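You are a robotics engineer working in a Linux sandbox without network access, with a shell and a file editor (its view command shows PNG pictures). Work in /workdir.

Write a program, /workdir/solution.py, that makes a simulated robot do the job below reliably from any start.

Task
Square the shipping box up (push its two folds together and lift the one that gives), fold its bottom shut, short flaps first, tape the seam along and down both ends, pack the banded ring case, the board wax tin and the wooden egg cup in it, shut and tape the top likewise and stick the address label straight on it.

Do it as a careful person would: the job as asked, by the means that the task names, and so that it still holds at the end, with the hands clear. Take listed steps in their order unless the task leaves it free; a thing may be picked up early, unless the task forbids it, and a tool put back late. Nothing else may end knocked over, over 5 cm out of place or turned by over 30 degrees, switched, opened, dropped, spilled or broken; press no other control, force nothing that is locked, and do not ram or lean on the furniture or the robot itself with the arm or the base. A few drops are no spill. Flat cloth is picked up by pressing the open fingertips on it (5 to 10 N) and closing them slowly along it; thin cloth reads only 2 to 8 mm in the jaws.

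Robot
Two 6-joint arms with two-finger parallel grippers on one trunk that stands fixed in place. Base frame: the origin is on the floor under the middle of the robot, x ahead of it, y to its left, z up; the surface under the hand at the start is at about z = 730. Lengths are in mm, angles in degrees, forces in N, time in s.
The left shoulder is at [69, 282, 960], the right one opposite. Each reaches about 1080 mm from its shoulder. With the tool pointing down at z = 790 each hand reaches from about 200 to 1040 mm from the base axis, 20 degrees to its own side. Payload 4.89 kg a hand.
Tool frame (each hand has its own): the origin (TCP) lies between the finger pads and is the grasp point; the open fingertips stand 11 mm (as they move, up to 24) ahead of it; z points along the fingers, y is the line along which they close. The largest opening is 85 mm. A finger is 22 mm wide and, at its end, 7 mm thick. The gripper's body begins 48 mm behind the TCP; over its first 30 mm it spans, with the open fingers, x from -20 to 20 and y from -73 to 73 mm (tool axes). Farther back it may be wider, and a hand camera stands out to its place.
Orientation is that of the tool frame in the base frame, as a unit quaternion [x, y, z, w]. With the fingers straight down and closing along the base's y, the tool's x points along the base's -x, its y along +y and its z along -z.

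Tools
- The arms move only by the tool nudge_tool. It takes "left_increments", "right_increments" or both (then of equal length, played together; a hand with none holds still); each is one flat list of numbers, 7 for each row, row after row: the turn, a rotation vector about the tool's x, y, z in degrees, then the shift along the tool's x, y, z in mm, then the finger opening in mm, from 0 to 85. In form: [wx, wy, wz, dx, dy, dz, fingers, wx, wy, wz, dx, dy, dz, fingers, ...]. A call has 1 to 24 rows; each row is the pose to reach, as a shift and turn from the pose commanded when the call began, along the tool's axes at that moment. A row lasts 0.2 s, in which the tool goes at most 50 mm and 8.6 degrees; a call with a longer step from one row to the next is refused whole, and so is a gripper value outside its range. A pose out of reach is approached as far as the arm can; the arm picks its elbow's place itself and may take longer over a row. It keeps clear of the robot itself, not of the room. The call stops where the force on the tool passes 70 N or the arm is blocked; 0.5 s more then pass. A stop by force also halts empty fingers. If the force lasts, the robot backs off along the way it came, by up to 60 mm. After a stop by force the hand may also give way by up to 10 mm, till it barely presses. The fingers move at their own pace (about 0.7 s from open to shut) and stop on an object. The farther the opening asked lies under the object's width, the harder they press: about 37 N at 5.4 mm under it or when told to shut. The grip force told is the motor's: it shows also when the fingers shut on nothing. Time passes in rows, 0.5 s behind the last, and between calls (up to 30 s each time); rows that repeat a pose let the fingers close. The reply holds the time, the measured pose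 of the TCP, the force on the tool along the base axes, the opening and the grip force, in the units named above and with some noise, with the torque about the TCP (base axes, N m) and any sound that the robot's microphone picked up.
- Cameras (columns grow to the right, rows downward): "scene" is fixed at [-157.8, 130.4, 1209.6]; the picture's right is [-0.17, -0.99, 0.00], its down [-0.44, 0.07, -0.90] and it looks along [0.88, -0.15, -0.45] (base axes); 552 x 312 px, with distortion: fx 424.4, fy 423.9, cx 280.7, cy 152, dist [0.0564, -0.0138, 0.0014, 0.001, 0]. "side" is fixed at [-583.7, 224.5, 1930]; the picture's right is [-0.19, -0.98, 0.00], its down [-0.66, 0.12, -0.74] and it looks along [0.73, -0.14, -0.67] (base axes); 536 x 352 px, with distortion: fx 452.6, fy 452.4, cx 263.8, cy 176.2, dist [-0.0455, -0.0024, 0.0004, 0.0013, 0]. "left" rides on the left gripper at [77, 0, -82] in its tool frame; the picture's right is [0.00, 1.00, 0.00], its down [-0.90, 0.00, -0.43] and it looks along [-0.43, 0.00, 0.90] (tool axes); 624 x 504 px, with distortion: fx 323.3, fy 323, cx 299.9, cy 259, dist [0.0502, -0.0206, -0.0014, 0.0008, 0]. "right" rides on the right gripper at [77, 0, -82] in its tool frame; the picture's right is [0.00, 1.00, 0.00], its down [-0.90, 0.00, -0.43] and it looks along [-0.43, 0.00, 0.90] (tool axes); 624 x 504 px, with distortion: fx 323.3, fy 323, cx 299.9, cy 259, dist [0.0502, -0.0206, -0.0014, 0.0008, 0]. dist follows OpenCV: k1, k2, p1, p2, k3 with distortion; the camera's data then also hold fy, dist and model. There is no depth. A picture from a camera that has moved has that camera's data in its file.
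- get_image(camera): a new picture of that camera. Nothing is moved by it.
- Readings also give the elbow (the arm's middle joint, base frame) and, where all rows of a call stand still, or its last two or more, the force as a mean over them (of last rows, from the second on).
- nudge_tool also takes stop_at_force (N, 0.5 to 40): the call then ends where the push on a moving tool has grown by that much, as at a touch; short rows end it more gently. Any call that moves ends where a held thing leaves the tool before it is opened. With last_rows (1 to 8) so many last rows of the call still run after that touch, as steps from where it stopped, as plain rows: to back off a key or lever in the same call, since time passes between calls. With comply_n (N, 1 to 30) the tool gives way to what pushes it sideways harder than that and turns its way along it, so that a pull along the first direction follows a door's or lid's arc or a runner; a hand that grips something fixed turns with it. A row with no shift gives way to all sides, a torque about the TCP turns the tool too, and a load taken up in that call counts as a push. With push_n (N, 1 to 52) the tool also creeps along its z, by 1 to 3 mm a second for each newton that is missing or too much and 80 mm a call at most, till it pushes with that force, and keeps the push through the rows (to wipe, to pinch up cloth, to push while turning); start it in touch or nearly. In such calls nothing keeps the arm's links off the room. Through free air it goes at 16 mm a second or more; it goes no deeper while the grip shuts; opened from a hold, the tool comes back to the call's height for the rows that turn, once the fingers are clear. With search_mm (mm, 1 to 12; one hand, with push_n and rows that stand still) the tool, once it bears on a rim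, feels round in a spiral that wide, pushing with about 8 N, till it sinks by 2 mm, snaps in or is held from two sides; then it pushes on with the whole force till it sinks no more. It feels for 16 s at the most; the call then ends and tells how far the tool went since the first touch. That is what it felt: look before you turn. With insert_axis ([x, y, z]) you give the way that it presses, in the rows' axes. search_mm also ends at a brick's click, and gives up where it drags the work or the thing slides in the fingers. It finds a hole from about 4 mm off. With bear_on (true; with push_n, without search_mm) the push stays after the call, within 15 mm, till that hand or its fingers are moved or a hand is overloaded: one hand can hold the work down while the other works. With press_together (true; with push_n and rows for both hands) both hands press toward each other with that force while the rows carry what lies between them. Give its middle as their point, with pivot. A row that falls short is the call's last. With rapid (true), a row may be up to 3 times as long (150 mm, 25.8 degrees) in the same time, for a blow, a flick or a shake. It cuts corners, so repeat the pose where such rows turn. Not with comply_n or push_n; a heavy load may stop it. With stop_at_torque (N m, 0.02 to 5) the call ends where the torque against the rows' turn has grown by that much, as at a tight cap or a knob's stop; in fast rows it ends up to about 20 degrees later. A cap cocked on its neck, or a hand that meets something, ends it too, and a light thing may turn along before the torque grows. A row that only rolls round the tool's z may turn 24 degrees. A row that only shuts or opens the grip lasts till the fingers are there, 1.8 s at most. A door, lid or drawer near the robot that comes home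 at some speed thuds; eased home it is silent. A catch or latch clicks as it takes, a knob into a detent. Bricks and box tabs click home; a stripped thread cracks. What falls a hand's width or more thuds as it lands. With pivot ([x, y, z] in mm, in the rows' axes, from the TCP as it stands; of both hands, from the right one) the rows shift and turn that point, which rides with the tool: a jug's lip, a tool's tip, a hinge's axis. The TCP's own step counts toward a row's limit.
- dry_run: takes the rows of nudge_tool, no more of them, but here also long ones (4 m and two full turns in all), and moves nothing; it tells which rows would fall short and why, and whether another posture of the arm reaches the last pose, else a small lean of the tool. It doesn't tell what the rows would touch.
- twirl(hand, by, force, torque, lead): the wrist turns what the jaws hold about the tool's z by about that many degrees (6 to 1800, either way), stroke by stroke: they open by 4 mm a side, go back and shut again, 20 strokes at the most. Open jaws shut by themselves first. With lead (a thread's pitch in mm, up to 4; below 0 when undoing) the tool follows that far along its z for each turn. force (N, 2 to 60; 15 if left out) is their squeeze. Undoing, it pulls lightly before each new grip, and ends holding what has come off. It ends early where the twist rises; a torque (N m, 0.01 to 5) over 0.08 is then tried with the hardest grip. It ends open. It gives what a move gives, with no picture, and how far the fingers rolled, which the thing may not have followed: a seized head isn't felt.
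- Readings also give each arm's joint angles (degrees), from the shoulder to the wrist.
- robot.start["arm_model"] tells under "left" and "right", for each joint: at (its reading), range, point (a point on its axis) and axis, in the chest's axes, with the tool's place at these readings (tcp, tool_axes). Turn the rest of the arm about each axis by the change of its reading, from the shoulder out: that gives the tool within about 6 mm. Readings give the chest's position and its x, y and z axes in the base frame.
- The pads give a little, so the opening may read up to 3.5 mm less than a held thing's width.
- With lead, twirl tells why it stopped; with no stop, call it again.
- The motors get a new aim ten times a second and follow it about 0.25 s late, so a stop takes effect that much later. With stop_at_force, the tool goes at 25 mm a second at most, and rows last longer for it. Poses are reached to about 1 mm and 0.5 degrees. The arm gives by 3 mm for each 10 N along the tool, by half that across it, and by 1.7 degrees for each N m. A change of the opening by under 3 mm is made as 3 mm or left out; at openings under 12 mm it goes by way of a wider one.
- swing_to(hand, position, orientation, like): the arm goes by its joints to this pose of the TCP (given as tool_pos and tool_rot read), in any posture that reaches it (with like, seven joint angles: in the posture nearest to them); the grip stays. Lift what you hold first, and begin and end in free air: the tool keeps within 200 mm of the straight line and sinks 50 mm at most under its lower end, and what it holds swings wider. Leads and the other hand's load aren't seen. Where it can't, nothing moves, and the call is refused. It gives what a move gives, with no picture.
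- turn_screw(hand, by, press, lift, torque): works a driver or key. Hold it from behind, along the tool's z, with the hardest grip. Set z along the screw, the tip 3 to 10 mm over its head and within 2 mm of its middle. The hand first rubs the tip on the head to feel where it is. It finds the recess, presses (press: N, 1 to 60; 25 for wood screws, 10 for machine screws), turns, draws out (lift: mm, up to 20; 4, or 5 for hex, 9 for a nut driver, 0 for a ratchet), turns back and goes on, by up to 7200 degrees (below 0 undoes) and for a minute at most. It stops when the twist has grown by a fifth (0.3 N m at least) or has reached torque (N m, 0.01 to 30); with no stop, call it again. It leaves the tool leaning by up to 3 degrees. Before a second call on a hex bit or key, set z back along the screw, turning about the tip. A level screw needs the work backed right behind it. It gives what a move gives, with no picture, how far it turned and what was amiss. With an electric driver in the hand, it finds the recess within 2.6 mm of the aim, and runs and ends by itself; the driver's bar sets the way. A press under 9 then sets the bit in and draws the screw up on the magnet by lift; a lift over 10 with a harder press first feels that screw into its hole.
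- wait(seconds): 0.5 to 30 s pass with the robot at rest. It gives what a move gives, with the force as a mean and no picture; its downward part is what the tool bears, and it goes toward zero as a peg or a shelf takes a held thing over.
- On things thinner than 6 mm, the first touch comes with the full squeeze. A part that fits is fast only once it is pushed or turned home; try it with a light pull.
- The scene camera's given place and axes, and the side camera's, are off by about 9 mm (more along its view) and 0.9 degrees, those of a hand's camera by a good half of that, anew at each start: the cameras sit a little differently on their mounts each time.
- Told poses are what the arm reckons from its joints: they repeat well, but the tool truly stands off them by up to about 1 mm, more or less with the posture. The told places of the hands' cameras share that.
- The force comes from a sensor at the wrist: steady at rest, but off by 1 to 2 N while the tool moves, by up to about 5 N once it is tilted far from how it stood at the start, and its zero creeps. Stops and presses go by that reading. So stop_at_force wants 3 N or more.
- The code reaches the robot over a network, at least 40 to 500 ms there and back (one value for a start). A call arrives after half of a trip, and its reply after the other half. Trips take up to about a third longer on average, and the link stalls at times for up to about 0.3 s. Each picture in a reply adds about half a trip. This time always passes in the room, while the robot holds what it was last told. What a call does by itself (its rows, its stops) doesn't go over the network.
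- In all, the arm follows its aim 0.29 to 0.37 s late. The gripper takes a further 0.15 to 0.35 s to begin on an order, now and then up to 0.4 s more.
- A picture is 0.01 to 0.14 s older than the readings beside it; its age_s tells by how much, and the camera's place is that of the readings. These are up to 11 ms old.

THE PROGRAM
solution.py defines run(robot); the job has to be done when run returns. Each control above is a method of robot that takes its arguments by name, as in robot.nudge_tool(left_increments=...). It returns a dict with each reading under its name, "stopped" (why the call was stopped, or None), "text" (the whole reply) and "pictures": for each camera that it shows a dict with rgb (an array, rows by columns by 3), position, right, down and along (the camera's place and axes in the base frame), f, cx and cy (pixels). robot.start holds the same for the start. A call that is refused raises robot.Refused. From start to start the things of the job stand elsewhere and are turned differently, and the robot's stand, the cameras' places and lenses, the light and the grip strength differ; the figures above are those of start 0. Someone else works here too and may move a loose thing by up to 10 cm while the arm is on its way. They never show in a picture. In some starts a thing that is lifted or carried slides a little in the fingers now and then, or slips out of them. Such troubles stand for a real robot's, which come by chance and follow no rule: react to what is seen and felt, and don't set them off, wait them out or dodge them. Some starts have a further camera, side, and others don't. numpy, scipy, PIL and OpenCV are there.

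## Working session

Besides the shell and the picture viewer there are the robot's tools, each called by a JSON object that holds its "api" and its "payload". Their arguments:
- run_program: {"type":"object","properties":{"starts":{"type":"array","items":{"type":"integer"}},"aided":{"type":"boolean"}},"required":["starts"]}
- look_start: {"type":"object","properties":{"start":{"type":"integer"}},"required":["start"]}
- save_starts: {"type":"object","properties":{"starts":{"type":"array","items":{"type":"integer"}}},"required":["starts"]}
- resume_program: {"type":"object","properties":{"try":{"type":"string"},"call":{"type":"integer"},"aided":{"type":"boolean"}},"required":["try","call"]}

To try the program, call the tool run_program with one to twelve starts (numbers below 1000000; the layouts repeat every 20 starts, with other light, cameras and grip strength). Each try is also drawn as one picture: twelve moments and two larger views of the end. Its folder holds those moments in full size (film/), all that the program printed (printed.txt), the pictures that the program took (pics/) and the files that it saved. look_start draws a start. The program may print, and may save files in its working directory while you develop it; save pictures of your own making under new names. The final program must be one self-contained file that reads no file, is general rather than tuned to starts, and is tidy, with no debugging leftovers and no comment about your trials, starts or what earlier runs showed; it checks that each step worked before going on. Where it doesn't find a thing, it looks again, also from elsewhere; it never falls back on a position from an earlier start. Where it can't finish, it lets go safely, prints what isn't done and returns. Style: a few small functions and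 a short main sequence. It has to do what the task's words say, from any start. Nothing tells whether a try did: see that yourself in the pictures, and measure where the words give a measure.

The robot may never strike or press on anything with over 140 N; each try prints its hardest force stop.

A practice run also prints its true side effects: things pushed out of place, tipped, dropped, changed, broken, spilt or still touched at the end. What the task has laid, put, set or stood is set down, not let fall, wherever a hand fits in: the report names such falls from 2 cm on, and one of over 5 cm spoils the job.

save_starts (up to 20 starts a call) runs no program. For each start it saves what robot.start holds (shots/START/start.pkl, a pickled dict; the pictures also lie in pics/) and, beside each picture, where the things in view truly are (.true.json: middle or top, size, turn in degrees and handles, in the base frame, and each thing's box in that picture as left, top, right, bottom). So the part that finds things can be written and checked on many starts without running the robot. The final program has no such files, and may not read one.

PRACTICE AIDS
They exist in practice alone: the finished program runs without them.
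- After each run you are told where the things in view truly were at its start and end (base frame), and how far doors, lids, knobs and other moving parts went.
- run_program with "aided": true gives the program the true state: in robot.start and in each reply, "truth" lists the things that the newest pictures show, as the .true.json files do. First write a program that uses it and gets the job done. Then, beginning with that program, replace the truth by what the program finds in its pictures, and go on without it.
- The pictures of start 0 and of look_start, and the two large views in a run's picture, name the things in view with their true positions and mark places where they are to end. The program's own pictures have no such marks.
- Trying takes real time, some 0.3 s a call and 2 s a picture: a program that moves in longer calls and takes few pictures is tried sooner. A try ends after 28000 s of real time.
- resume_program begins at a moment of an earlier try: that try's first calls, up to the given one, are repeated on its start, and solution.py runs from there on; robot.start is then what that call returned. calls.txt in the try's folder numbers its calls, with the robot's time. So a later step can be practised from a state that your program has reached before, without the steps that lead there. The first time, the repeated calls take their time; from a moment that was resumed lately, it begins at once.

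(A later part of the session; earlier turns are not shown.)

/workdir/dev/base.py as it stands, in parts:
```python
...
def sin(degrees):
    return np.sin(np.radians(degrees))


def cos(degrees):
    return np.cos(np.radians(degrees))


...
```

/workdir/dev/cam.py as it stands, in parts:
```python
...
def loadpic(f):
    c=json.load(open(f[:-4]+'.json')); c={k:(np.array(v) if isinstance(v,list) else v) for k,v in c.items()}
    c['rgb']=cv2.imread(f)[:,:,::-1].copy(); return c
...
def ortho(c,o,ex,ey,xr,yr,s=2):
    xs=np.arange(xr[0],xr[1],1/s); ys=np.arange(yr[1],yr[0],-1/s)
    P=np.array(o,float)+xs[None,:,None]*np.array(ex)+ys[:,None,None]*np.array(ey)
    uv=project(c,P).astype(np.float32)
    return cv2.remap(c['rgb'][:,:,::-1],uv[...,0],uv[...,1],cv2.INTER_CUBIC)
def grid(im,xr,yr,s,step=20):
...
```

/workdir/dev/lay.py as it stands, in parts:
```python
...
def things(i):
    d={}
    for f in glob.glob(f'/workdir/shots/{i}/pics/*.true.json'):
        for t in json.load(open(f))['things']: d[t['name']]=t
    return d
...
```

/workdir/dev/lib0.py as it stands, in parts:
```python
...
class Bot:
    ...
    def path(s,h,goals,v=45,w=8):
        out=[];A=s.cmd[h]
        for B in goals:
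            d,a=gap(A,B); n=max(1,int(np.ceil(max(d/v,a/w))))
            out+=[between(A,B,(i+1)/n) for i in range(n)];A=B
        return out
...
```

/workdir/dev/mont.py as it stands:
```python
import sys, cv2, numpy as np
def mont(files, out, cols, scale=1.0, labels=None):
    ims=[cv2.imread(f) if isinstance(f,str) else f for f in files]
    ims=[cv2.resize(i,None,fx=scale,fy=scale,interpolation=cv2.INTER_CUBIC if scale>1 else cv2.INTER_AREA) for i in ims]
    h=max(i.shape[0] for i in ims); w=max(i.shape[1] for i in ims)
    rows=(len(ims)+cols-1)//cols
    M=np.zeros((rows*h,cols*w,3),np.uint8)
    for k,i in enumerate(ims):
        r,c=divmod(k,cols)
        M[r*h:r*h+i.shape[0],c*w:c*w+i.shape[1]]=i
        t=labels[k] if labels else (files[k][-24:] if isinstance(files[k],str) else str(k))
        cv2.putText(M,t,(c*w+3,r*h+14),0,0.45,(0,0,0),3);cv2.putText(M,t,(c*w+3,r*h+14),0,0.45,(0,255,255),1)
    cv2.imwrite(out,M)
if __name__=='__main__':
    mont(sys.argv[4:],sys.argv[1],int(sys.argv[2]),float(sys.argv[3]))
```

{"api": "run_program", "payload": {"starts": [8,18,31,53,72,90,116,124], "aided": true}}

```text
start 8: the program ran to its end; ended at 101 s after 57 calls; force stops 0; side effects: none; picture: runs/042_start8/film.png
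truly, at the start (base frame, mm): shipping box middle [709.0, -36.0, 732.0], turned 151.0 degrees; banded ring case middle [843.0, -352.0, 748.0], turned 113.0 degrees; shipping box inside top [728.0, -2.0, 798.0], turned 151.0 degrees; board wax tin middle [397.0, 128.0, 744.0], turned -70.0 degrees; wooden egg cup middle [454.0, 208.0, 750.0], turned 156.0 degrees; address label middle [642.0, 267.0, 805.0], turned -45.0 degrees; label feeder middle [644.0, 269.0, 767.0], turned -45.0 degrees; wrapping paper roll middle [760.0, 435.0, 855.0], turned -45.0 degrees; shipping box right bottom flap middle [605.0, 107.0, 734.0], turned to -0.0 degrees (shut 90.0, open 0.0); shipping box back bottom flap middle [633.0, 96.0, 740.0], turned to 0.0 degrees (shut 90.0, open 0.0); shipping box left top flap middle [698.0, -116.0, 738.0], turned to 0.0 degrees (shut 90.0, open 0.0); shipping box front top flap middle [670.0, -105.0, 732.0], turned to 0.0 degrees (shut 90.0, open 0.0); shipping box right wall middle [569.0, 42.0, 734.0], turned to 2.0 degrees (shut 90.0, open 0.0); shipping box back wall middle [595.0, 27.0, 740.0], turned to 178.0 degrees (shut 90.0, open 0.0); packing leaflet middle [947.0, 169.0, 863.0], turned -45.0 degrees; shipping box front bottom flap middle [747.0, 33.0, 732.0], turned to 0.0 degrees (shut 90.0, open 0.0)
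truly, at the end (base frame, mm): shipping box middle [709.0, -36.0, 732.0], turned 151.0 degrees; banded ring case middle [843.0, -352.0, 748.0], turned 113.0 degrees; shipping box inside top [728.0, -2.0, 798.0], turned 151.0 degrees; board wax tin middle [397.0, 128.0, 744.0], turned -70.0 degrees; wooden egg cup middle [454.0, 208.0, 750.0], turned 156.0 degrees; address label middle [642.0, 267.0, 805.0], turned -45.0 degrees; red tape gun middle [979.0, -175.0, 759.0], turned 55.0 degrees; shipping box left top flap middle [698.0, -116.0, 738.0], turned to 0.0 degrees (shut 90.0, open 0.0); shipping box left wall middle [735.0, -51.0, 738.0], turned to 2.0 degrees (shut 90.0, open 0.0); shipping box left bottom flap middle [771.0, 15.0, 738.0], turned to 0.0 degrees (shut 90.0, open 0.0); shipping box front top flap middle [670.0, -105.0, 732.0], turned to 0.0 degrees (shut 90.0, open 0.0); twine spool middle [1202.0, 7.0, 770.0], turned -45.0 degrees; shipping box front bottom flap middle [747.0, 33.0, 732.0], turned to 0.0 degrees (shut 90.0, open 0.0); wrapping paper roll middle [760.0, 435.0, 855.0], turned -45.0 degrees; packing leaflet middle [947.0, 169.0, 863.0], turned -45.0 degrees; label feeder middle [644.0, 269.0, 767.0], turned -45.0 degrees
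truly, parts that move: shipping box right bottom flap turns from 90 (shut) to 0 (open) degrees: -0 at the start, -0 to -0 on the way, -0 at the end; shipping box back bottom flap turns from 90 (shut) to 0 (open) degrees: 0 at the start, 0 to 0 on the way, 0 at the end; shipping box left top flap turns from 90 (shut) to 0 (open) degrees: 0 at the start, 0 to 0 on the way, 0 at the end; shipping box front top flap turns from 90 (shut) to 0 (open) degrees: 0 at the start, 0 to 0 on the way, 0 at the end; shipping box right wall turns from 90 (shut) to 0 (open) degrees: 2 at the start, 2 to 2 on the way, 2 at the end; shipping box back wall turns from 90 (shut) to 0 (open) degrees: 178 at the start, 178 to 178 on the way, 178 at the end; shipping box front bottom flap turns from 90 (shut) to 0 (open) degrees: 0 at the start, 0 to 0 on the way, 0 at the end; shipping box left bottom flap turns from 90 (shut) to 0 (open) degrees: 0 at the start, 0 to 0 on the way, 0 at the end
board wax tin left [ 18.5  15.9 112.8 115.4  85.6  18. ]
wooden egg cup left [  8.6  16.9 110.2 113.2  87.9   8.3]
address label left [ -4.6  27.7  83.9 100.2  82.   34.5]
shipping box right [ 32.7  40.6  54.4  89.5 102.9 -66.6]
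banded ring case right [  3.2  52.2  54.2 103.1 103.6 -76.4]

start 18: the program ran to its end; ended at 96 s after 57 calls; force stops 0; side effects: none; picture: runs/042_start18/film.png
truly, at the start (base frame, mm): shipping box middle [662.0, -86.0, 732.0], turned 41.0 degrees; banded ring case middle [815.0, -169.0, 748.0], turned 37.0 degrees; shipping box inside top [688.0, -116.0, 798.0], turned 41.0 degrees; board wax tin middle [407.0, 19.0, 744.0], turned 37.0 degrees; wooden egg cup middle [497.0, 51.0, 750.0], turned -173.0 degrees; address label middle [587.0, 177.0, 805.0], turned -42.0 degrees; label feeder middle [589.0, 179.0, 767.0], turned -42.0 degrees; wrapping paper roll middle [725.0, 399.0, 855.0], turned -45.0 degrees; shipping box back top flap middle [707.0, 59.0, 740.0], turned to 0.0 degrees (shut 90.0, open 0.0); shipping box front top flap middle [610.0, -27.0, 732.0], turned to 0.0 degrees (shut 90.0, open 0.0); shipping box left top flap middle [590.0, -50.0, 738.0], turned to 0.0 degrees (shut 90.0, open 0.0); shipping box left bottom flap middle [689.0, -162.0, 738.0], turned to 0.0 degrees (shut 90.0, open 0.0); red tape gun middle [886.0, -242.0, 759.0], turned 58.0 degrees; shipping box front bottom flap middle [714.0, -145.0, 732.0], turned to 0.0 degrees (shut 90.0, open 0.0); shipping box back wall middle [760.0, 0.0, 740.0], turned to 178.0 degrees (shut 90.0, open 0.0); shipping box left wall middle [640.0, -106.0, 738.0], turned to 2.0 degrees (shut 90.0, open 0.0)
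truly, at the end (base frame, mm): shipping box middle [662.0, -86.0, 732.0], turned 41.0 degrees; banded ring case middle [815.0, -169.0, 748.0], turned 37.0 degrees; shipping box inside top [688.0, -116.0, 798.0], turned 41.0 degrees; board wax tin middle [407.0, 19.0, 744.0], turned 37.0 degrees; wooden egg cup middle [497.0, 51.0, 750.0], turned -173.0 degrees; address label middle [587.0, 177.0, 805.0], turned -42.0 degrees; red tape gun middle [886.0, -242.0, 759.0], turned 58.0 degrees; shipping box front bottom flap middle [714.0, -145.0, 732.0], turned to 0.0 degrees (shut 90.0, open 0.0); shipping box left bottom flap middle [689.0, -162.0, 738.0], turned to 0.0 degrees (shut 90.0, open 0.0); shipping box back bottom flap middle [812.0, -59.0, 740.0], turned to 0.0 degrees (shut 90.0, open 0.0); shipping box right bottom flap middle [832.0, -36.0, 734.0], turned to -0.0 degrees (shut 90.0, open 0.0); shipping box left wall middle [640.0, -106.0, 738.0], turned to 2.0 degrees (shut 90.0, open 0.0); shipping box back wall middle [760.0, 0.0, 740.0], turned to 178.0 degrees (shut 90.0, open 0.0); wrapping paper roll middle [725.0, 399.0, 855.0], turned -45.0 degrees; shipping box left top flap middle [590.0, -50.0, 738.0], turned to 0.0 degrees (shut 90.0, open 0.0); shipping box front top flap middle [610.0, -27.0, 732.0], turned to 0.0 degrees (shut 90.0, open 0.0)
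truly, parts that move: shipping box back top flap turns from 90 (shut) to 0 (open) degrees: 0 at the start, 0 to 0 on the way, 0 at the end; shipping box front top flap turns from 90 (shut) to 0 (open) degrees: 0 at the start, 0 to 0 on the way, 0 at the end; shipping box left top flap turns from 90 (shut) to 0 (open) degrees: 0 at the start, 0 to 0 on the way, 0 at the end; shipping box left bottom flap turns from 90 (shut) to 0 (open) degrees: 0 at the start, 0 to 0 on the way, 0 at the end; shipping box front bottom flap turns from 90 (shut) to 0 (open) degrees: 0 at the start, 0 to 0 on the way, 0 at the end; shipping box back wall turns from 90 (shut) to 0 (open) degrees: 178 at the start, 178 to 178 on the way, 178 at the end; shipping box left wall turns from 90 (shut) to 0 (open) degrees: 2 at the start, 2 to 2 on the way, 2 at the end; shipping box right bottom flap turns from 90 (shut) to 0 (open) degrees: -0 at the start, -0 to -0 on the way, -0 at the end
board wax tin left [ 28.4  24.6 100.4 112.6  83.4  27.7]
wooden egg cup left [ 22.2  30.1  90.3 107.4  84.8  21.6]
address label left [ 9.5 29.1 81.1 96.4 87.7  9.2]
shipping box right [ 28.5  37.9  60.5  98.8 104.  -91.6]
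banded ring case right [ 16.8  51.8  55.2 105.4 103.9 -82.9]

start 31: the program ran to its end; ended at 90 s after 57 calls; force stops 0; side effects: none; picture: runs/042_start31/film.png
truly, at the start (base frame, mm): shipping box middle [626.0, -142.0, 732.0], turned -46.0 degrees; banded ring case middle [816.0, -341.0, 748.0], turned 27.0 degrees; shipping box inside top [598.0, -169.0, 798.0], turned -46.0 degrees; board wax tin middle [459.0, -43.0, 744.0], turned 125.0 degrees; wooden egg cup middle [418.0, 32.0, 750.0], turned 80.0 degrees; address label middle [545.0, 87.0, 805.0], turned -51.0 degrees; label feeder middle [547.0, 89.0, 767.0], turned -51.0 degrees; shipping box back bottom flap middle [661.0, -289.0, 740.0], turned to 0.0 degrees (shut 90.0, open 0.0); shipping box right bottom flap middle [685.0, -308.0, 734.0], turned to -0.0 degrees (shut 90.0, open 0.0); shipping box front bottom flap middle [570.0, -197.0, 732.0], turned to 0.0 degrees (shut 90.0, open 0.0); shipping box left bottom flap middle [551.0, -173.0, 738.0], turned to 0.0 degrees (shut 90.0, open 0.0); shipping box left top flap middle [658.0, -68.0, 738.0], turned to 0.0 degrees (shut 90.0, open 0.0); shipping box back wall middle [717.0, -234.0, 740.0], turned to 178.0 degrees (shut 90.0, open 0.0); shipping box left wall middle [605.0, -120.0, 738.0], turned to 2.0 degrees (shut 90.0, open 0.0); shipping box front top flap middle [682.0, -86.0, 732.0], turned to 0.0 degrees (shut 90.0, open 0.0); wrapping paper roll middle [725.0, 329.0, 855.0], turned -45.0 degrees
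truly, at the end (base frame, mm): shipping box middle [626.0, -142.0, 732.0], turned -46.0 degrees; banded ring case middle [816.0, -341.0, 748.0], turned 27.0 degrees; shipping box inside top [598.0, -169.0, 798.0], turned -46.0 degrees; board wax tin middle [459.0, -43.0, 744.0], turned 125.0 degrees; wooden egg cup middle [418.0, 32.0, 750.0], turned 80.0 degrees; address label middle [545.0, 87.0, 805.0], turned -51.0 degrees; red tape gun middle [944.0, -281.0, 759.0], turned 55.0 degrees; shipping box right top flap middle [792.0, -203.0, 734.0], turned to -0.0 degrees (shut 90.0, open 0.0); shipping box back top flap middle [773.0, -179.0, 740.0], turned to 0.0 degrees (shut 90.0, open 0.0); shipping box back wall middle [717.0, -234.0, 740.0], turned to 178.0 degrees (shut 90.0, open 0.0); shipping box right bottom flap middle [685.0, -308.0, 734.0], turned to -0.0 degrees (shut 90.0, open 0.0); shipping box back bottom flap middle [661.0, -289.0, 740.0], turned to 0.0 degrees (shut 90.0, open 0.0); twine spool middle [1167.0, -99.0, 770.0], turned -45.0 degrees; shipping box front top flap middle [682.0, -86.0, 732.0], turned to 0.0 degrees (shut 90.0, open 0.0); wrapping paper roll middle [723.0, 329.0, 855.0], turned -47.0 degrees; shipping box left top flap middle [658.0, -68.0, 738.0], turned to 0.0 degrees (shut 90.0, open 0.0)
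truly, parts that move: shipping box back bottom flap turns from 90 (shut) to 0 (open) degrees: 0 at the start, 0 to 0 on the way, 0 at the end; shipping box right bottom flap turns from 90 (shut) to 0 (open) degrees: -0 at the start, -0 to -0 on the way, -0 at the end; shipping box front bottom flap turns from 90 (shut) to 0 (open) degrees: 0 at the start, 0 to 0 on the way, 0 at the end; shipping box left bottom flap turns from 90 (shut) to 0 (open) degrees: 0 at the start, 0 to 0 on the way, 0 at the end; shipping box left top flap turns from 90 (shut) to 0 (open) degrees: 0 at the start, 0 to 0 on the way, 0 at the end; shipping box back wall turns from 90 (shut) to 0 (open) degrees: 178 at the start, 178 to 178 on the way, 178 at the end; shipping box left wall turns from 90 (shut) to 0 (open) degrees: 2 at the start, 2 to 2 on the way, 2 at the end; shipping box front top flap turns from 90 (shut) to 0 (open) degrees: 0 at the start, 0 to 0 on the way, 0 at the end
board wax tin right [ 24.2  27.5  95.7 110.3  84.3  23.5]
wooden egg cup left [ 26.8  24.1 100.  111.5  83.7  26.1]
address label left [ 14.7  26.1  86.4 100.9  82.1  33.9]
shipping box right [ 17.8  31.3  69.4  94.1 102.4 -61.5]
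banded ring case right [  4.2  48.5  61.  106.  103.6 -75.4]

start 53: the program ran to its end; ended at 87 s after 57 calls; force stops 0; side effects: none; picture: runs/042_start53/film.png
truly, at the start (base frame, mm): shipping box middle [605.0, -117.0, 732.0], turned -59.0 degrees; banded ring case middle [786.0, -78.0, 748.0], turned 35.0 degrees; shipping box inside top [571.0, -138.0, 798.0], turned -59.0 degrees; board wax tin middle [391.0, 15.0, 744.0], turned -123.0 degrees; wooden egg cup middle [508.0, 105.0, 750.0], turned -148.0 degrees; address label middle [597.0, 233.0, 805.0], turned -43.0 degrees; label feeder middle [599.0, 235.0, 767.0], turned -43.0 degrees; wrapping paper roll middle [689.0, 364.0, 855.0], turned -45.0 degrees; shipping box back bottom flap middle [604.0, -269.0, 740.0], turned to 0.0 degrees (shut 90.0, open 0.0); shipping box right bottom flap middle [622.0, -293.0, 734.0], turned to -0.0 degrees (shut 90.0, open 0.0); shipping box back wall middle [672.0, -229.0, 740.0], turned to 178.0 degrees (shut 90.0, open 0.0); shipping box front bottom flap middle [538.0, -158.0, 732.0], turned to 0.0 degrees (shut 90.0, open 0.0); shipping box right wall middle [687.0, -255.0, 734.0], turned to 2.0 degrees (shut 90.0, open 0.0); shipping box left bottom flap middle [526.0, -130.0, 738.0], turned to 0.0 degrees (shut 90.0, open 0.0); shipping box left top flap middle [655.0, -53.0, 738.0], turned to 0.0 degrees (shut 90.0, open 0.0); shipping box left wall middle [590.0, -91.0, 738.0], turned to 2.0 degrees (shut 90.0, open 0.0)
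truly, at the end (base frame, mm): shipping box middle [605.0, -117.0, 732.0], turned -59.0 degrees; banded ring case middle [786.0, -78.0, 748.0], turned 35.0 degrees; shipping box inside top [571.0, -138.0, 798.0], turned -59.0 degrees; board wax tin middle [391.0, 15.0, 744.0], turned -123.0 degrees; wooden egg cup middle [508.0, 105.0, 750.0], turned -148.0 degrees; address label middle [597.0, 233.0, 805.0], turned -43.0 degrees; red tape gun middle [911.0, -252.0, 759.0], turned 52.0 degrees; shipping box right top flap middle [751.0, -217.0, 734.0], turned to -0.0 degrees (shut 90.0, open 0.0); shipping box back top flap middle [739.0, -189.0, 740.0], turned to 0.0 degrees (shut 90.0, open 0.0); shipping box right wall middle [687.0, -255.0, 734.0], turned to 2.0 degrees (shut 90.0, open 0.0); shipping box back wall middle [672.0, -229.0, 740.0], turned to 178.0 degrees (shut 90.0, open 0.0); shipping box right bottom flap middle [622.0, -293.0, 734.0], turned to -0.0 degrees (shut 90.0, open 0.0); shipping box back bottom flap middle [604.0, -269.0, 740.0], turned to 0.0 degrees (shut 90.0, open 0.0); shipping box front top flap middle [673.0, -77.0, 732.0], turned to 0.0 degrees (shut 90.0, open 0.0); wrapping paper roll middle [689.0, 364.0, 855.0], turned -46.0 degrees; twine spool middle [1131.0, -64.0, 770.0], turned -45.0 degrees
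truly, parts that move: shipping box back bottom flap turns from 90 (shut) to 0 (open) degrees: 0 at the start, 0 to 0 on the way, 0 at the end; shipping box right bottom flap turns from 90 (shut) to 0 (open) degrees: -0 at the start, -0 to -0 on the way, -0 at the end; shipping box back wall turns from 90 (shut) to 0 (open) degrees: 178 at the start, 178 to 178 on the way, 178 at the end; shipping box front bottom flap turns from 90 (shut) to 0 (open) degrees: 0 at the start, 0 to 0 on the way, 0 at the end; shipping box right wall turns from 90 (shut) to 0 (open) degrees: 2 at the start, 2 to 2 on the way, 2 at the end; shipping box left bottom flap turns from 90 (shut) to 0 (open) degrees: 0 at the start, 0 to 0 on the way, 0 at the end; shipping box left top flap turns from 90 (shut) to 0 (open) degrees: 0 at the start, 0 to 0 on the way, 0 at the end; shipping box left wall turns from 90 (shut) to 0 (open) degrees: 2 at the start, 2 to 2 on the way, 2 at the end
board wax tin left [ 29.5  23.5 102.  113.3  83.2  28.7]
wooden egg cup left [ 17.3  27.9  93.8 108.3  85.9  16.8]
address label left [ 4.6 28.1 82.8 96.9 88.9  4.5]
shipping box right [ 19.9  28.4  73.8  95.1 102.1 -59.4]
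banded ring case right [ 23.5  55.   48.8 100.4 103.6 -76.1]

start 72: the program ran to its end; ended at 87 s after 57 calls; force stops 0; side effects: none; picture: runs/042_start72/film.png
truly, at the start (base frame, mm): shipping box middle [613.0, 3.0, 732.0], turned -82.0 degrees; banded ring case middle [777.0, -242.0, 748.0], turned 65.0 degrees; shipping box inside top [574.0, -2.0, 798.0], turned -82.0 degrees; board wax tin middle [469.0, 143.0, 744.0], turned 78.0 degrees; wooden egg cup middle [785.0, 84.0, 750.0], turned 27.0 degrees; address label middle [575.0, 231.0, 805.0], turned -55.0 degrees; label feeder middle [578.0, 233.0, 767.0], turned -55.0 degrees; shipping box left bottom flap middle [535.0, 23.0, 738.0], turned to 0.0 degrees (shut 90.0, open 0.0); wrapping paper roll middle [725.0, 399.0, 855.0], turned -45.0 degrees; shipping box left wall middle [609.0, 33.0, 738.0], turned to 2.0 degrees (shut 90.0, open 0.0); shipping box front bottom flap middle [535.0, -8.0, 732.0], turned to 0.0 degrees (shut 90.0, open 0.0); shipping box left top flap middle [683.0, 44.0, 738.0], turned to 0.0 degrees (shut 90.0, open 0.0); shipping box right wall middle [636.0, -155.0, 734.0], turned to 2.0 degrees (shut 90.0, open 0.0); shipping box right top flap middle [710.0, -145.0, 734.0], turned to -0.0 degrees (shut 90.0, open 0.0); shipping box back wall middle [631.0, -125.0, 740.0], turned to 178.0 degrees (shut 90.0, open 0.0); shipping box right bottom flap middle [561.0, -166.0, 734.0], turned to -0.0 degrees (shut 90.0, open 0.0)
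truly, at the end (base frame, mm): shipping box middle [613.0, 3.0, 732.0], turned -82.0 degrees; banded ring case middle [777.0, -242.0, 748.0], turned 65.0 degrees; shipping box inside top [574.0, -2.0, 798.0], turned -82.0 degrees; board wax tin middle [469.0, 143.0, 744.0], turned 78.0 degrees; wooden egg cup middle [785.0, 84.0, 750.0], turned 27.0 degrees; address label middle [575.0, 231.0, 805.0], turned -55.0 degrees; red tape gun middle [925.0, -213.0, 759.0], turned 51.0 degrees; shipping box right top flap middle [710.0, -145.0, 734.0], turned to -0.0 degrees (shut 90.0, open 0.0); shipping box back top flap middle [709.0, -114.0, 740.0], turned to 0.0 degrees (shut 90.0, open 0.0); shipping box right wall middle [636.0, -155.0, 734.0], turned to 2.0 degrees (shut 90.0, open 0.0); shipping box back wall middle [631.0, -125.0, 740.0], turned to 178.0 degrees (shut 90.0, open 0.0); twine spool middle [1167.0, -29.0, 770.0], turned -45.0 degrees; wrapping paper roll middle [725.0, 399.0, 855.0], turned -45.0 degrees; shipping box front top flap middle [691.0, 14.0, 732.0], turned to 0.0 degrees (shut 90.0, open 0.0); shipping box right bottom flap middle [561.0, -166.0, 734.0], turned to -0.0 degrees (shut 90.0, open 0.0); label feeder middle [578.0, 233.0, 767.0], turned -55.0 degrees
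truly, parts that move: shipping box left bottom flap turns from 90 (shut) to 0 (open) degrees: 0 at the start, 0 to 0 on the way, 0 at the end; shipping box left wall turns from 90 (shut) to 0 (open) degrees: 2 at the start, 2 to 2 on the way, 2 at the end; shipping box front bottom flap turns from 90 (shut) to 0 (open) degrees: 0 at the start, 0 to 0 on the way, 0 at the end; shipping box left top flap turns from 90 (shut) to 0 (open) degrees: 0 at the start, 0 to 0 on the way, 0 at the end; shipping box right wall turns from 90 (shut) to 0 (open) degrees: 2 at the start, 2 to 2 on the way, 2 at the end; shipping box right top flap turns from 90 (shut) to 0 (open) degrees: -0 at the start, -0 to -0 on the way, -0 at the end; shipping box back wall turns from 90 (shut) to 0 (open) degrees: 178 at the start, 178 to 178 on the way, 178 at the end; shipping box right bottom flap turns from 90 (shut) to 0 (open) degrees: -0 at the start, -0 to -0 on the way, -0 at the end
board wax tin left [ 14.8  22.2 103.6 112.3  86.4  14.4]
wooden egg cup left [  7.5  51.1  55.4 101.   77.1  66.9]
address label left [ -1.7  20.1  95.3 104.4  81.4  37.5]
shipping box right [ 30.2  31.3  69.8  96.2 103.1 -69.3]
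banded ring case right [ 12.3  42.7  72.4 114.6 104.  -87.6]

start 90: the program ran to its end; ended at 90 s after 50 calls; force stops 0; side effects: none; picture: runs/042_start90/film.png
truly, at the start (base frame, mm): shipping box middle [809.0, -72.0, 732.0], turned -66.0 degrees; banded ring case middle [897.0, -331.0, 748.0], turned 162.0 degrees; shipping box inside top [773.0, -88.0, 798.0], turned -66.0 degrees; board wax tin middle [706.0, 67.0, 744.0], turned -43.0 degrees; wooden egg cup middle [554.0, 60.0, 750.0], turned 150.0 degrees; address label middle [707.0, 228.0, 805.0], turned -45.0 degrees; label feeder middle [710.0, 230.0, 767.0], turned -45.0 degrees; wrapping paper roll middle [866.0, 399.0, 855.0], turned -45.0 degrees; shipping box back bottom flap middle [790.0, -222.0, 740.0], turned to 0.0 degrees (shut 90.0, open 0.0); shipping box right bottom flap middle [806.0, -248.0, 734.0], turned to -0.0 degrees (shut 90.0, open 0.0); shipping box front bottom flap middle [737.0, -104.0, 732.0], turned to 0.0 degrees (shut 90.0, open 0.0); shipping box left bottom flap middle [728.0, -75.0, 738.0], turned to 0.0 degrees (shut 90.0, open 0.0)
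truly, at the end (base frame, mm): shipping box middle [809.0, -72.0, 732.0], turned -66.0 degrees; banded ring case middle [897.0, -331.0, 748.0], turned 162.0 degrees; shipping box inside top [773.0, -88.0, 798.0], turned -66.0 degrees; board wax tin middle [706.0, 67.0, 744.0], turned -43.0 degrees; wooden egg cup middle [554.0, 60.0, 750.0], turned 150.0 degrees; address label middle [707.0, 228.0, 805.0], turned -45.0 degrees; shipping box right wall middle [874.0, -218.0, 734.0], turned to 2.0 degrees (shut 90.0, open 0.0); shipping box back wall middle [862.0, -190.0, 740.0], turned to 178.0 degrees (shut 90.0, open 0.0); shipping box right bottom flap middle [806.0, -248.0, 734.0], turned to -0.0 degrees (shut 90.0, open 0.0); shipping box back bottom flap middle [790.0, -222.0, 740.0], turned to 0.0 degrees (shut 90.0, open 0.0); shipping box right top flap middle [943.0, -187.0, 734.0], turned to -0.0 degrees (shut 90.0, open 0.0); shipping box back top flap middle [934.0, -158.0, 740.0], turned to 0.0 degrees (shut 90.0, open 0.0); red tape gun middle [1088.0, -213.0, 759.0], turned 56.0 degrees; shipping box front bottom flap middle [737.0, -104.0, 732.0], turned to 0.0 degrees (shut 90.0, open 0.0); shipping box front top flap middle [881.0, -39.0, 732.0], turned to 0.0 degrees (shut 90.0, open 0.0); shipping box left wall middle [797.0, -44.0, 738.0], turned to 2.0 degrees (shut 90.0, open 0.0)
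truly, parts that move: shipping box back bottom flap turns from 90 (shut) to 0 (open) degrees: 0 at the start, 0 to 0 on the way, 0 at the end; shipping box right bottom flap turns from 90 (shut) to 0 (open) degrees: -0 at the start, -0 to -0 on the way, -0 at the end; shipping box front bottom flap turns from 90 (shut) to 0 (open) degrees: 0 at the start, 0 to 0 on the way, 0 at the end; shipping box left bottom flap turns from 90 (shut) to 0 (open) degrees: 0 at the start, 0 to 0 on the way, 0 at the end; shipping box left wall turns from 90 (shut) to 0 (open) degrees: 2 at the start, 2 to 2 on the way, 2 at the end; shipping box left top flap turns from 90 (shut) to 0 (open) degrees: 0 at the start, 0 to 0 on the way, 0 at the end; shipping box front top flap turns from 90 (shut) to 0 (open) degrees: 0 at the start, 0 to 0 on the way, 0 at the end; shipping box back wall turns from 90 (shut) to 0 (open) degrees: 178 at the start, 178 to 178 on the way, 178 at the end
board wax tin left [ 26.7  45.9  66.2 108.1 103.4 -72.8]
wooden egg cup left [ 33.3  31.5  90.1 116.  102.8 -66.1]
address label left [ 14.7  31.4  81.  111.2 104.  -85.1]
shipping box right [  18.8   47.5   44.4   94.7  103.7 -101.5]
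banded ring case right [  4.6  55.7  48.6 105.7 103.9 -95.5]
missing red tape gun

start 116: the program ran to its end; ended at 95 s after 57 calls; force stops 0; side effects: none; picture: runs/042_start116/film.png
truly, at the start (base frame, mm): shipping box middle [758.0, -128.0, 732.0], turned -10.0 degrees; banded ring case middle [905.0, -398.0, 748.0], turned 116.0 degrees; shipping box inside top [751.0, -167.0, 798.0], turned -10.0 degrees; board wax tin middle [663.0, 92.0, 744.0], turned 159.0 degrees; wooden egg cup middle [541.0, 84.0, 750.0], turned -130.0 degrees; address label middle [703.0, 229.0, 805.0], turned -38.0 degrees; shipping box left bottom flap middle [715.0, -197.0, 738.0], turned to 0.0 degrees (shut 90.0, open 0.0); shipping box front bottom flap middle [744.0, -206.0, 732.0], turned to 0.0 degrees (shut 90.0, open 0.0); label feeder middle [704.0, 231.0, 767.0], turned -38.0 degrees; shipping box left wall middle [728.0, -123.0, 738.0], turned to 2.0 degrees (shut 90.0, open 0.0); shipping box left top flap middle [741.0, -49.0, 738.0], turned to 0.0 degrees (shut 90.0, open 0.0); wrapping paper roll middle [831.0, 364.0, 855.0], turned -45.0 degrees; shipping box back bottom flap middle [872.0, -228.0, 740.0], turned to 0.0 degrees (shut 90.0, open 0.0); shipping box front top flap middle [771.0, -50.0, 732.0], turned to 0.0 degrees (shut 90.0, open 0.0)
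truly, at the end (base frame, mm): shipping box middle [758.0, -128.0, 732.0], turned -10.0 degrees; banded ring case middle [905.0, -398.0, 748.0], turned 116.0 degrees; shipping box inside top [751.0, -167.0, 798.0], turned -10.0 degrees; board wax tin middle [663.0, 92.0, 744.0], turned 159.0 degrees; wooden egg cup middle [541.0, 84.0, 750.0], turned -130.0 degrees; address label middle [703.0, 229.0, 805.0], turned -38.0 degrees; red tape gun middle [1050.0, -246.0, 759.0], turned 55.0 degrees; shipping box right bottom flap middle [903.0, -229.0, 734.0], turned to -0.0 degrees (shut 90.0, open 0.0); shipping box back bottom flap middle [872.0, -228.0, 740.0], turned to 0.0 degrees (shut 90.0, open 0.0); shipping box right wall middle [916.0, -155.0, 734.0], turned to 2.0 degrees (shut 90.0, open 0.0); shipping box back wall middle [886.0, -150.0, 740.0], turned to 178.0 degrees (shut 90.0, open 0.0); shipping box right top flap middle [928.0, -81.0, 734.0], turned to -0.0 degrees (shut 90.0, open 0.0); shipping box back top flap middle [899.0, -72.0, 740.0], turned to 0.0 degrees (shut 90.0, open 0.0); shipping box front bottom flap middle [744.0, -206.0, 732.0], turned to 0.0 degrees (shut 90.0, open 0.0); twine spool middle [1273.0, -64.0, 770.0], turned -45.0 degrees; shipping box left bottom flap middle [715.0, -197.0, 738.0], turned to 0.0 degrees (shut 90.0, open 0.0)
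truly, parts that move: shipping box left bottom flap turns from 90 (shut) to 0 (open) degrees: 0 at the start, 0 to 0 on the way, 0 at the end; shipping box front bottom flap turns from 90 (shut) to 0 (open) degrees: 0 at the start, 0 to 0 on the way, 0 at the end; shipping box left wall turns from 90 (shut) to 0 (open) degrees: 2 at the start, 2 to 2 on the way, 2 at the end; shipping box left top flap turns from 90 (shut) to 0 (open) degrees: 0 at the start, 0 to 0 on the way, 0 at the end; shipping box back bottom flap turns from 90 (shut) to 0 (open) degrees: 0 at the start, 0 to 0 on the way, 0 at the end; shipping box front top flap turns from 90 (shut) to 0 (open) degrees: 0 at the start, 0 to 0 on the way, 0 at the end; shipping box back top flap turns from 90 (shut) to 0 (open) degrees: 0 at the start, 0 to 0 on the way, 0 at the end; shipping box back wall turns from 90 (shut) to 0 (open) degrees: 178 at the start, 178 to 178 on the way, 178 at the end
board wax tin left [ 26.4  39.5  77.9 113.4 103.4 -73.1]
wooden egg cup left [ 32.1  28.5  95.2 118.3 103.  -67.3]
address label left [ 14.8  30.9  81.8 111.5 104.  -85.1]
shipping box right [  18.6   44.6   49.6   97.   103.7 -101.7]
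banded ring case right [  -0.    54.9   50.6  107.9  103.8 -100.3]

start 124: the program ran to its end; ended at 106 s after 57 calls; force stops 0; side effects: none; picture: runs/042_start124/film.png
truly, at the start (base frame, mm): shipping box middle [593.0, -102.0, 732.0], turned -68.0 degrees; banded ring case middle [788.0, -450.0, 748.0], turned 166.0 degrees; shipping box inside top [556.0, -117.0, 798.0], turned -68.0 degrees; board wax tin middle [734.0, 54.0, 744.0], turned -180.0 degrees; wooden egg cup middle [401.0, -3.0, 750.0], turned -129.0 degrees; address label middle [605.0, 126.0, 805.0], turned -58.0 degrees; label feeder middle [608.0, 128.0, 767.0], turned -58.0 degrees; shipping box right bottom flap middle [583.0, -278.0, 734.0], turned to -0.0 degrees (shut 90.0, open 0.0); shipping box back bottom flap middle [568.0, -252.0, 740.0], turned to 0.0 degrees (shut 90.0, open 0.0); shipping box right wall middle [653.0, -251.0, 734.0], turned to 2.0 degrees (shut 90.0, open 0.0); shipping box back wall middle [642.0, -223.0, 740.0], turned to 178.0 degrees (shut 90.0, open 0.0); wrapping paper roll middle [760.0, 293.0, 855.0], turned -45.0 degrees; shipping box left wall middle [582.0, -74.0, 738.0], turned to 2.0 degrees (shut 90.0, open 0.0); shipping box left top flap middle [652.0, -46.0, 738.0], turned to 0.0 degrees (shut 90.0, open 0.0); shipping box left bottom flap middle [512.0, -102.0, 738.0], turned to 0.0 degrees (shut 90.0, open 0.0); shipping box front top flap middle [666.0, -73.0, 732.0], turned to 0.0 degrees (shut 90.0, open 0.0)
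truly, at the end (base frame, mm): shipping box middle [593.0, -102.0, 732.0], turned -68.0 degrees; banded ring case middle [788.0, -450.0, 748.0], turned 166.0 degrees; shipping box inside top [556.0, -117.0, 798.0], turned -68.0 degrees; board wax tin middle [734.0, 54.0, 744.0], turned -180.0 degrees; wooden egg cup middle [401.0, -3.0, 750.0], turned -129.0 degrees; address label middle [605.0, 126.0, 805.0], turned -58.0 degrees; red tape gun middle [970.0, -322.0, 759.0], turned 50.0 degrees; shipping box back top flap middle [715.0, -193.0, 740.0], turned to 0.0 degrees (shut 90.0, open 0.0); shipping box right wall middle [653.0, -251.0, 734.0], turned to 2.0 degrees (shut 90.0, open 0.0); twine spool middle [1202.0, -135.0, 770.0], turned -45.0 degrees; shipping box back wall middle [642.0, -223.0, 740.0], turned to 178.0 degrees (shut 90.0, open 0.0); shipping box right bottom flap middle [583.0, -278.0, 734.0], turned to -0.0 degrees (shut 90.0, open 0.0); shipping box back bottom flap middle [568.0, -252.0, 740.0], turned to 0.0 degrees (shut 90.0, open 0.0); wrapping paper roll middle [760.0, 293.0, 855.0], turned -45.0 degrees; shipping box front top flap middle [666.0, -73.0, 732.0], turned to 0.0 degrees (shut 90.0, open 0.0); packing leaflet middle [958.0, 64.0, 863.0], turned -42.0 degrees
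truly, parts that move: shipping box right bottom flap turns from 90 (shut) to 0 (open) degrees: -0 at the start, -0 to -0 on the way, -0 at the end; shipping box back bottom flap turns from 90 (shut) to 0 (open) degrees: 0 at the start, 0 to 0 on the way, 0 at the end; shipping box right wall turns from 90 (shut) to 0 (open) degrees: 2 at the start, 2 to 2 on the way, 2 at the end; shipping box back wall turns from 90 (shut) to 0 (open) degrees: 178 at the start, 178 to 178 on the way, 178 at the end; shipping box left wall turns from 90 (shut) to 0 (open) degrees: 2 at the start, 2 to 2 on the way, 2 at the end; shipping box left top flap turns from 90 (shut) to 0 (open) degrees: 0 at the start, 0 to 0 on the way, 0 at the end; shipping box left bottom flap turns from 90 (shut) to 0 (open) degrees: 0 at the start, 0 to 0 on the way, 0 at the end; shipping box front top flap turns from 90 (shut) to 0 (open) degrees: 0 at the start, 0 to 0 on the way, 0 at the end
board wax tin left [ 26.6  50.3  58.  104.3 103.4 -72.9]
wooden egg cup left [ 44.   28.2  93.9 110.7  98.2 -35.2]
address label left [ 24.6  30.7  80.2 102.8 101.5 -54.6]
shipping box right [ 21.3  26.7  76.3  95.6 101.9 -57.9]
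banded ring case right [ -4.   42.2  73.  113.8 103.9 -83.8]
```

```bash
cd /workdir; ls runs/042_start8/pics | head -50; python dev/mont.py tmp/a.png 4 0.62 $(ls runs/042_start31/pics/*.png | tail -n +1 | grep -v "000_" | tail -15)
```

```text
000_left.json
000_left.png
000_right.json
000_right.png
000_scene.json
000_scene.png
000_side.json
000_side.png
001_scene.json
001_scene.png
002_left.json
002_left.png
003_right.json
003_right.png
008_left.json
008_left.png
012_left.json
012_left.png
016_left.json
016_left.png
020_left.json
020_left.png
025_right.json
025_right.png
029_right.json
029_right.png
033_right.json
033_right.png
037_right.json
037_right.png
043_left.json
043_left.png
048_left.json
048_left.png
053_left.json
053_left.png
058_right.json
058_right.png
063_right.json
063_right.png
068_right.json
068_right.png
072_right.json
072_right.png
```

View /workdir/tmp/a.png

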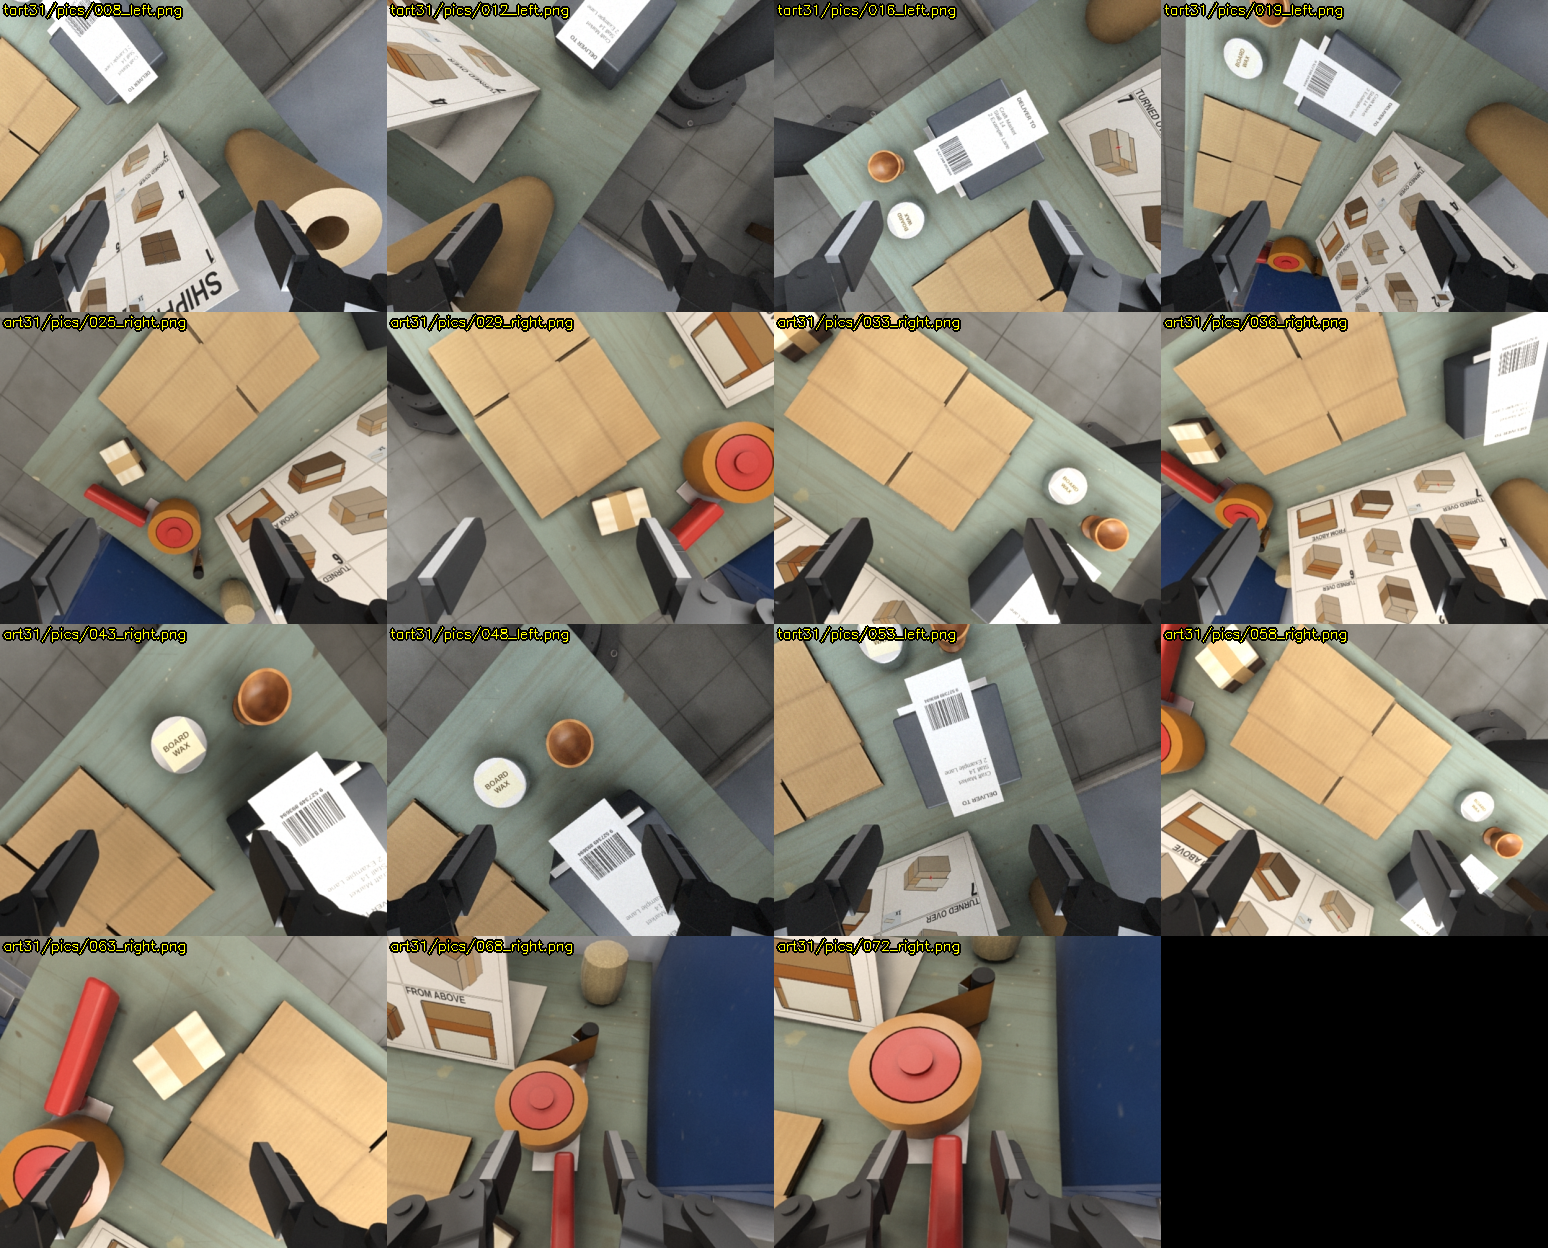

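```bash
cd /workdir; python - <<'E'
import sys,glob; sys.path.insert(0,'dev')
from mont import mont
F=[]
for s in (8,18,53,72,90,116,124):
    f=sorted(glob.glob(f'runs/042_start{s}/pics/*.png'))[7:]
    F+=[f[2],f[4],f[6],f[8],f[10],f[-1]]
mont(F,'tmp/a.png',6,0.42)
E
```

```text
(no output)
```

View /workdir/tmp/a.png

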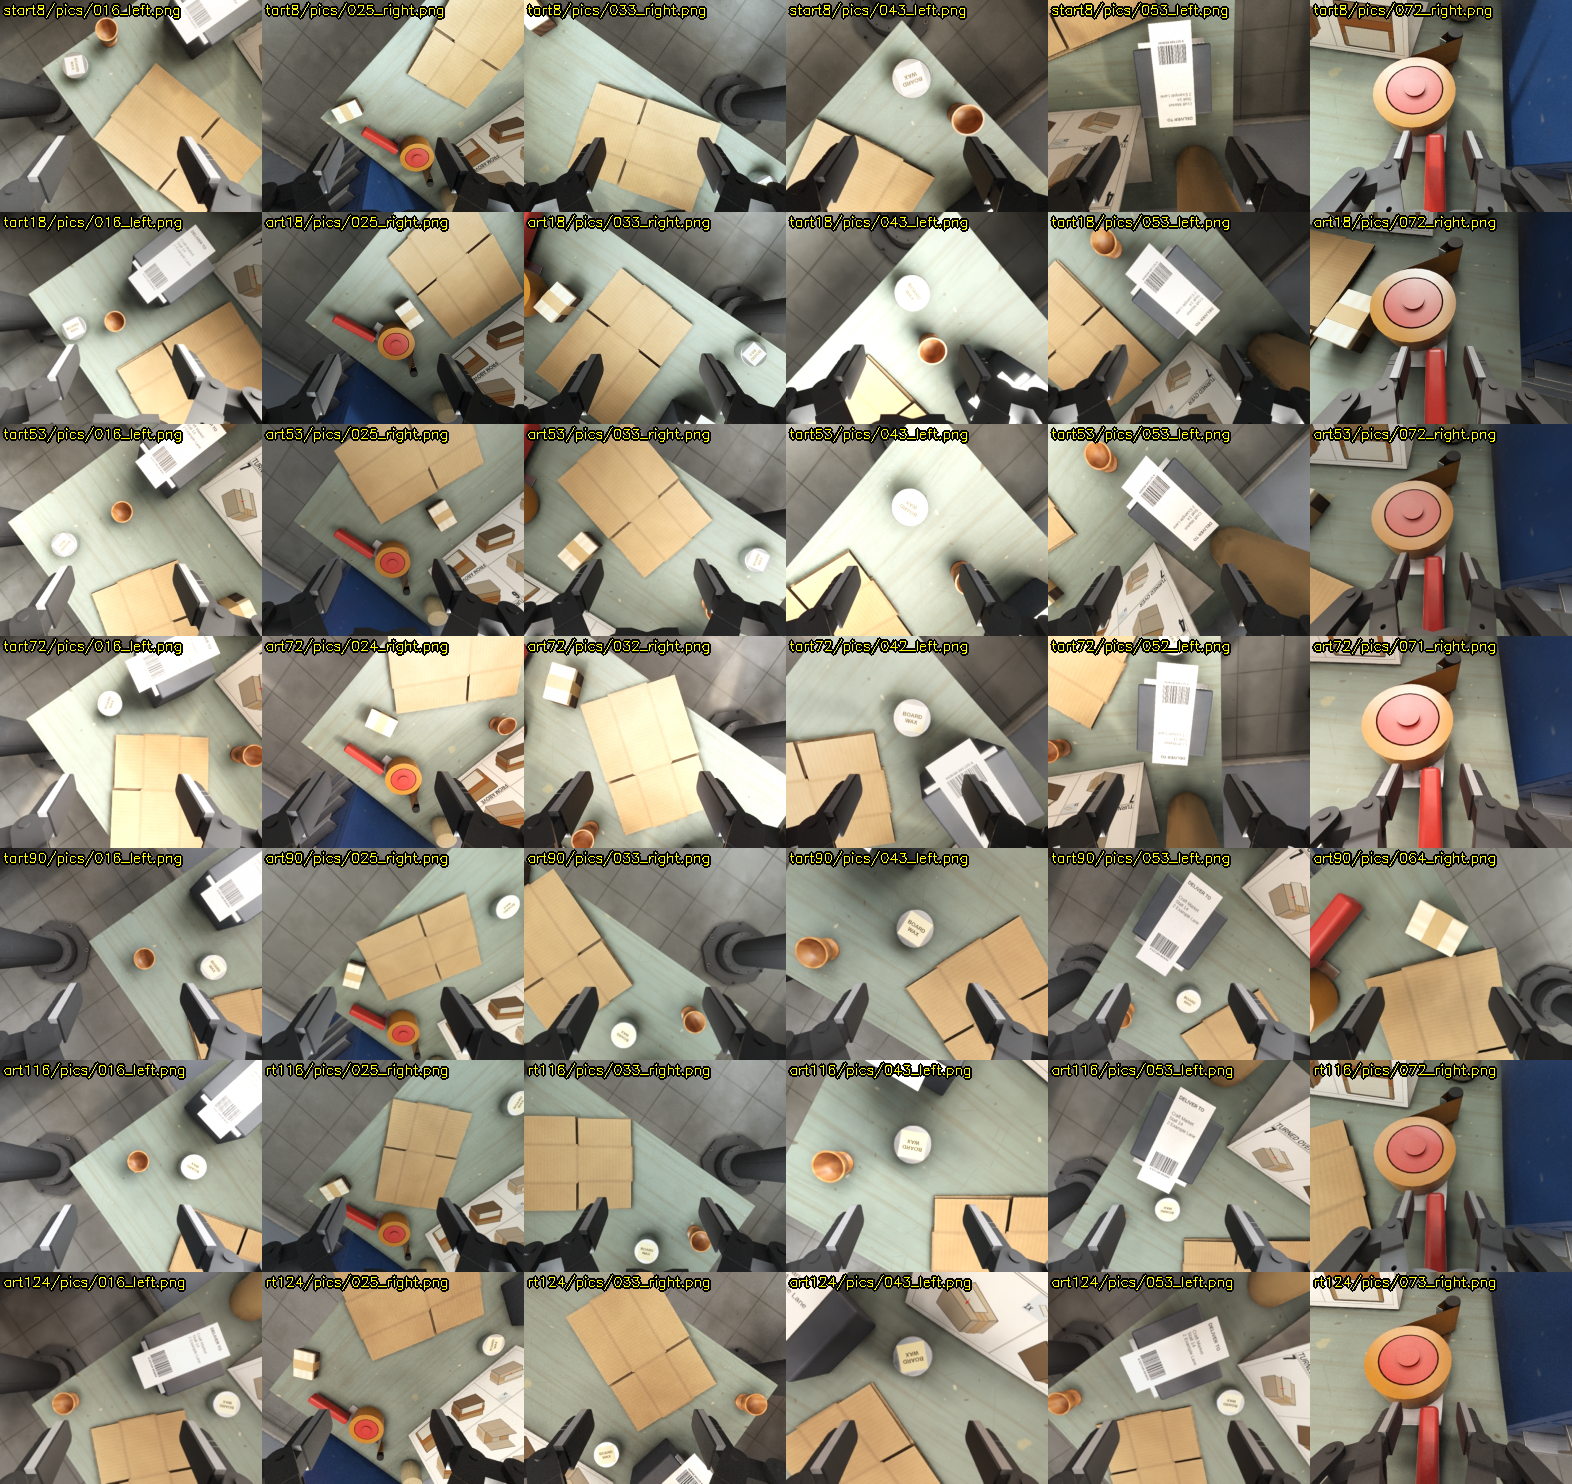

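```bash
cd /workdir; python - <<'E'
import sys,glob,json; sys.path.insert(0,'dev')
from lay import *
D={}
for i in range(20):
    for n,t in things(i).items(): D.setdefault(n,[]).append(tuple(t.get('size',())))
for n,v in D.items(): print(n,set(v))
print(json.dumps(things(11)['shipping box'])); print(json.dumps(things(11)['shipping box left wall']));print(json.dumps(things(11)['red tape gun']));print(json.dumps(things(11)['address label']))
print(open('runs/042_start31/pics/033_right.json').read())
out=[]
for s,k in ((31,'033'),(31,'029'),(53,'033'),(124,'033')):
    t=things(s%20)['shipping box']; a=np.radians(t['yaw']); ex=np.array([np.cos(a),np.sin(a),0]); ey=np.array([-ex[1],ex[0],0])
    c=loadpic(f'runs/042_start{s}/pics/{k}_right.png')
    out.append(grid(ortho(c,np.array(t['centre'][:2]+[740.])+65*ex,ex,ey,(-180,180),(-130,130),2.2),(-180,180),(-130,130),2.2,20))
cv2.imwrite('tmp/a.png',np.vstack([np.hstack(out[:2]),np.hstack(out[2:])]))
E
```

```text
shipping box {(190.0, 91.0, 4.0)}
banded ring case {(76.0, 50.0, 37.0)}
shipping box inside {(178.0, 118.0)}
board wax tin {(56.0, 56.0, 28.0)}
wooden egg cup {(46.0, 45.0, 40.0)}
address label {(62.0, 160.0, 0.0)}
wrapping paper roll {(92.0, 92.0, 250.0)}
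shipping box back bottom flap {()}
shipping box back wall {()}
label feeder {(120.0, 118.0, 75.0)}
shipping box front bottom flap {()}
shipping box left bottom flap {()}
shipping box left wall {()}
shipping box back top flap {()}
shipping box front top flap {()}
shipping box left top flap {()}
shipping box right bottom flap {()}
shipping box right wall {()}
shipping box right top flap {()}
packing leaflet {(420.0, 193.0, 265.0)}
red tape gun {(307.0, 125.0, 58.0)}
{"name": "shipping box", "centre": [626.0, -142.0, 732.0], "size": [190.0, 91.0, 4.0], "yaw": -46.0, "tilt": 0, "foot_top_z": [730.0, 733.0], "box": [100, 151, 216, 265]}Traceback (most recent call last):
  File "<stdin>", line 7, in <module>
KeyError: 'shipping box left wall'
```

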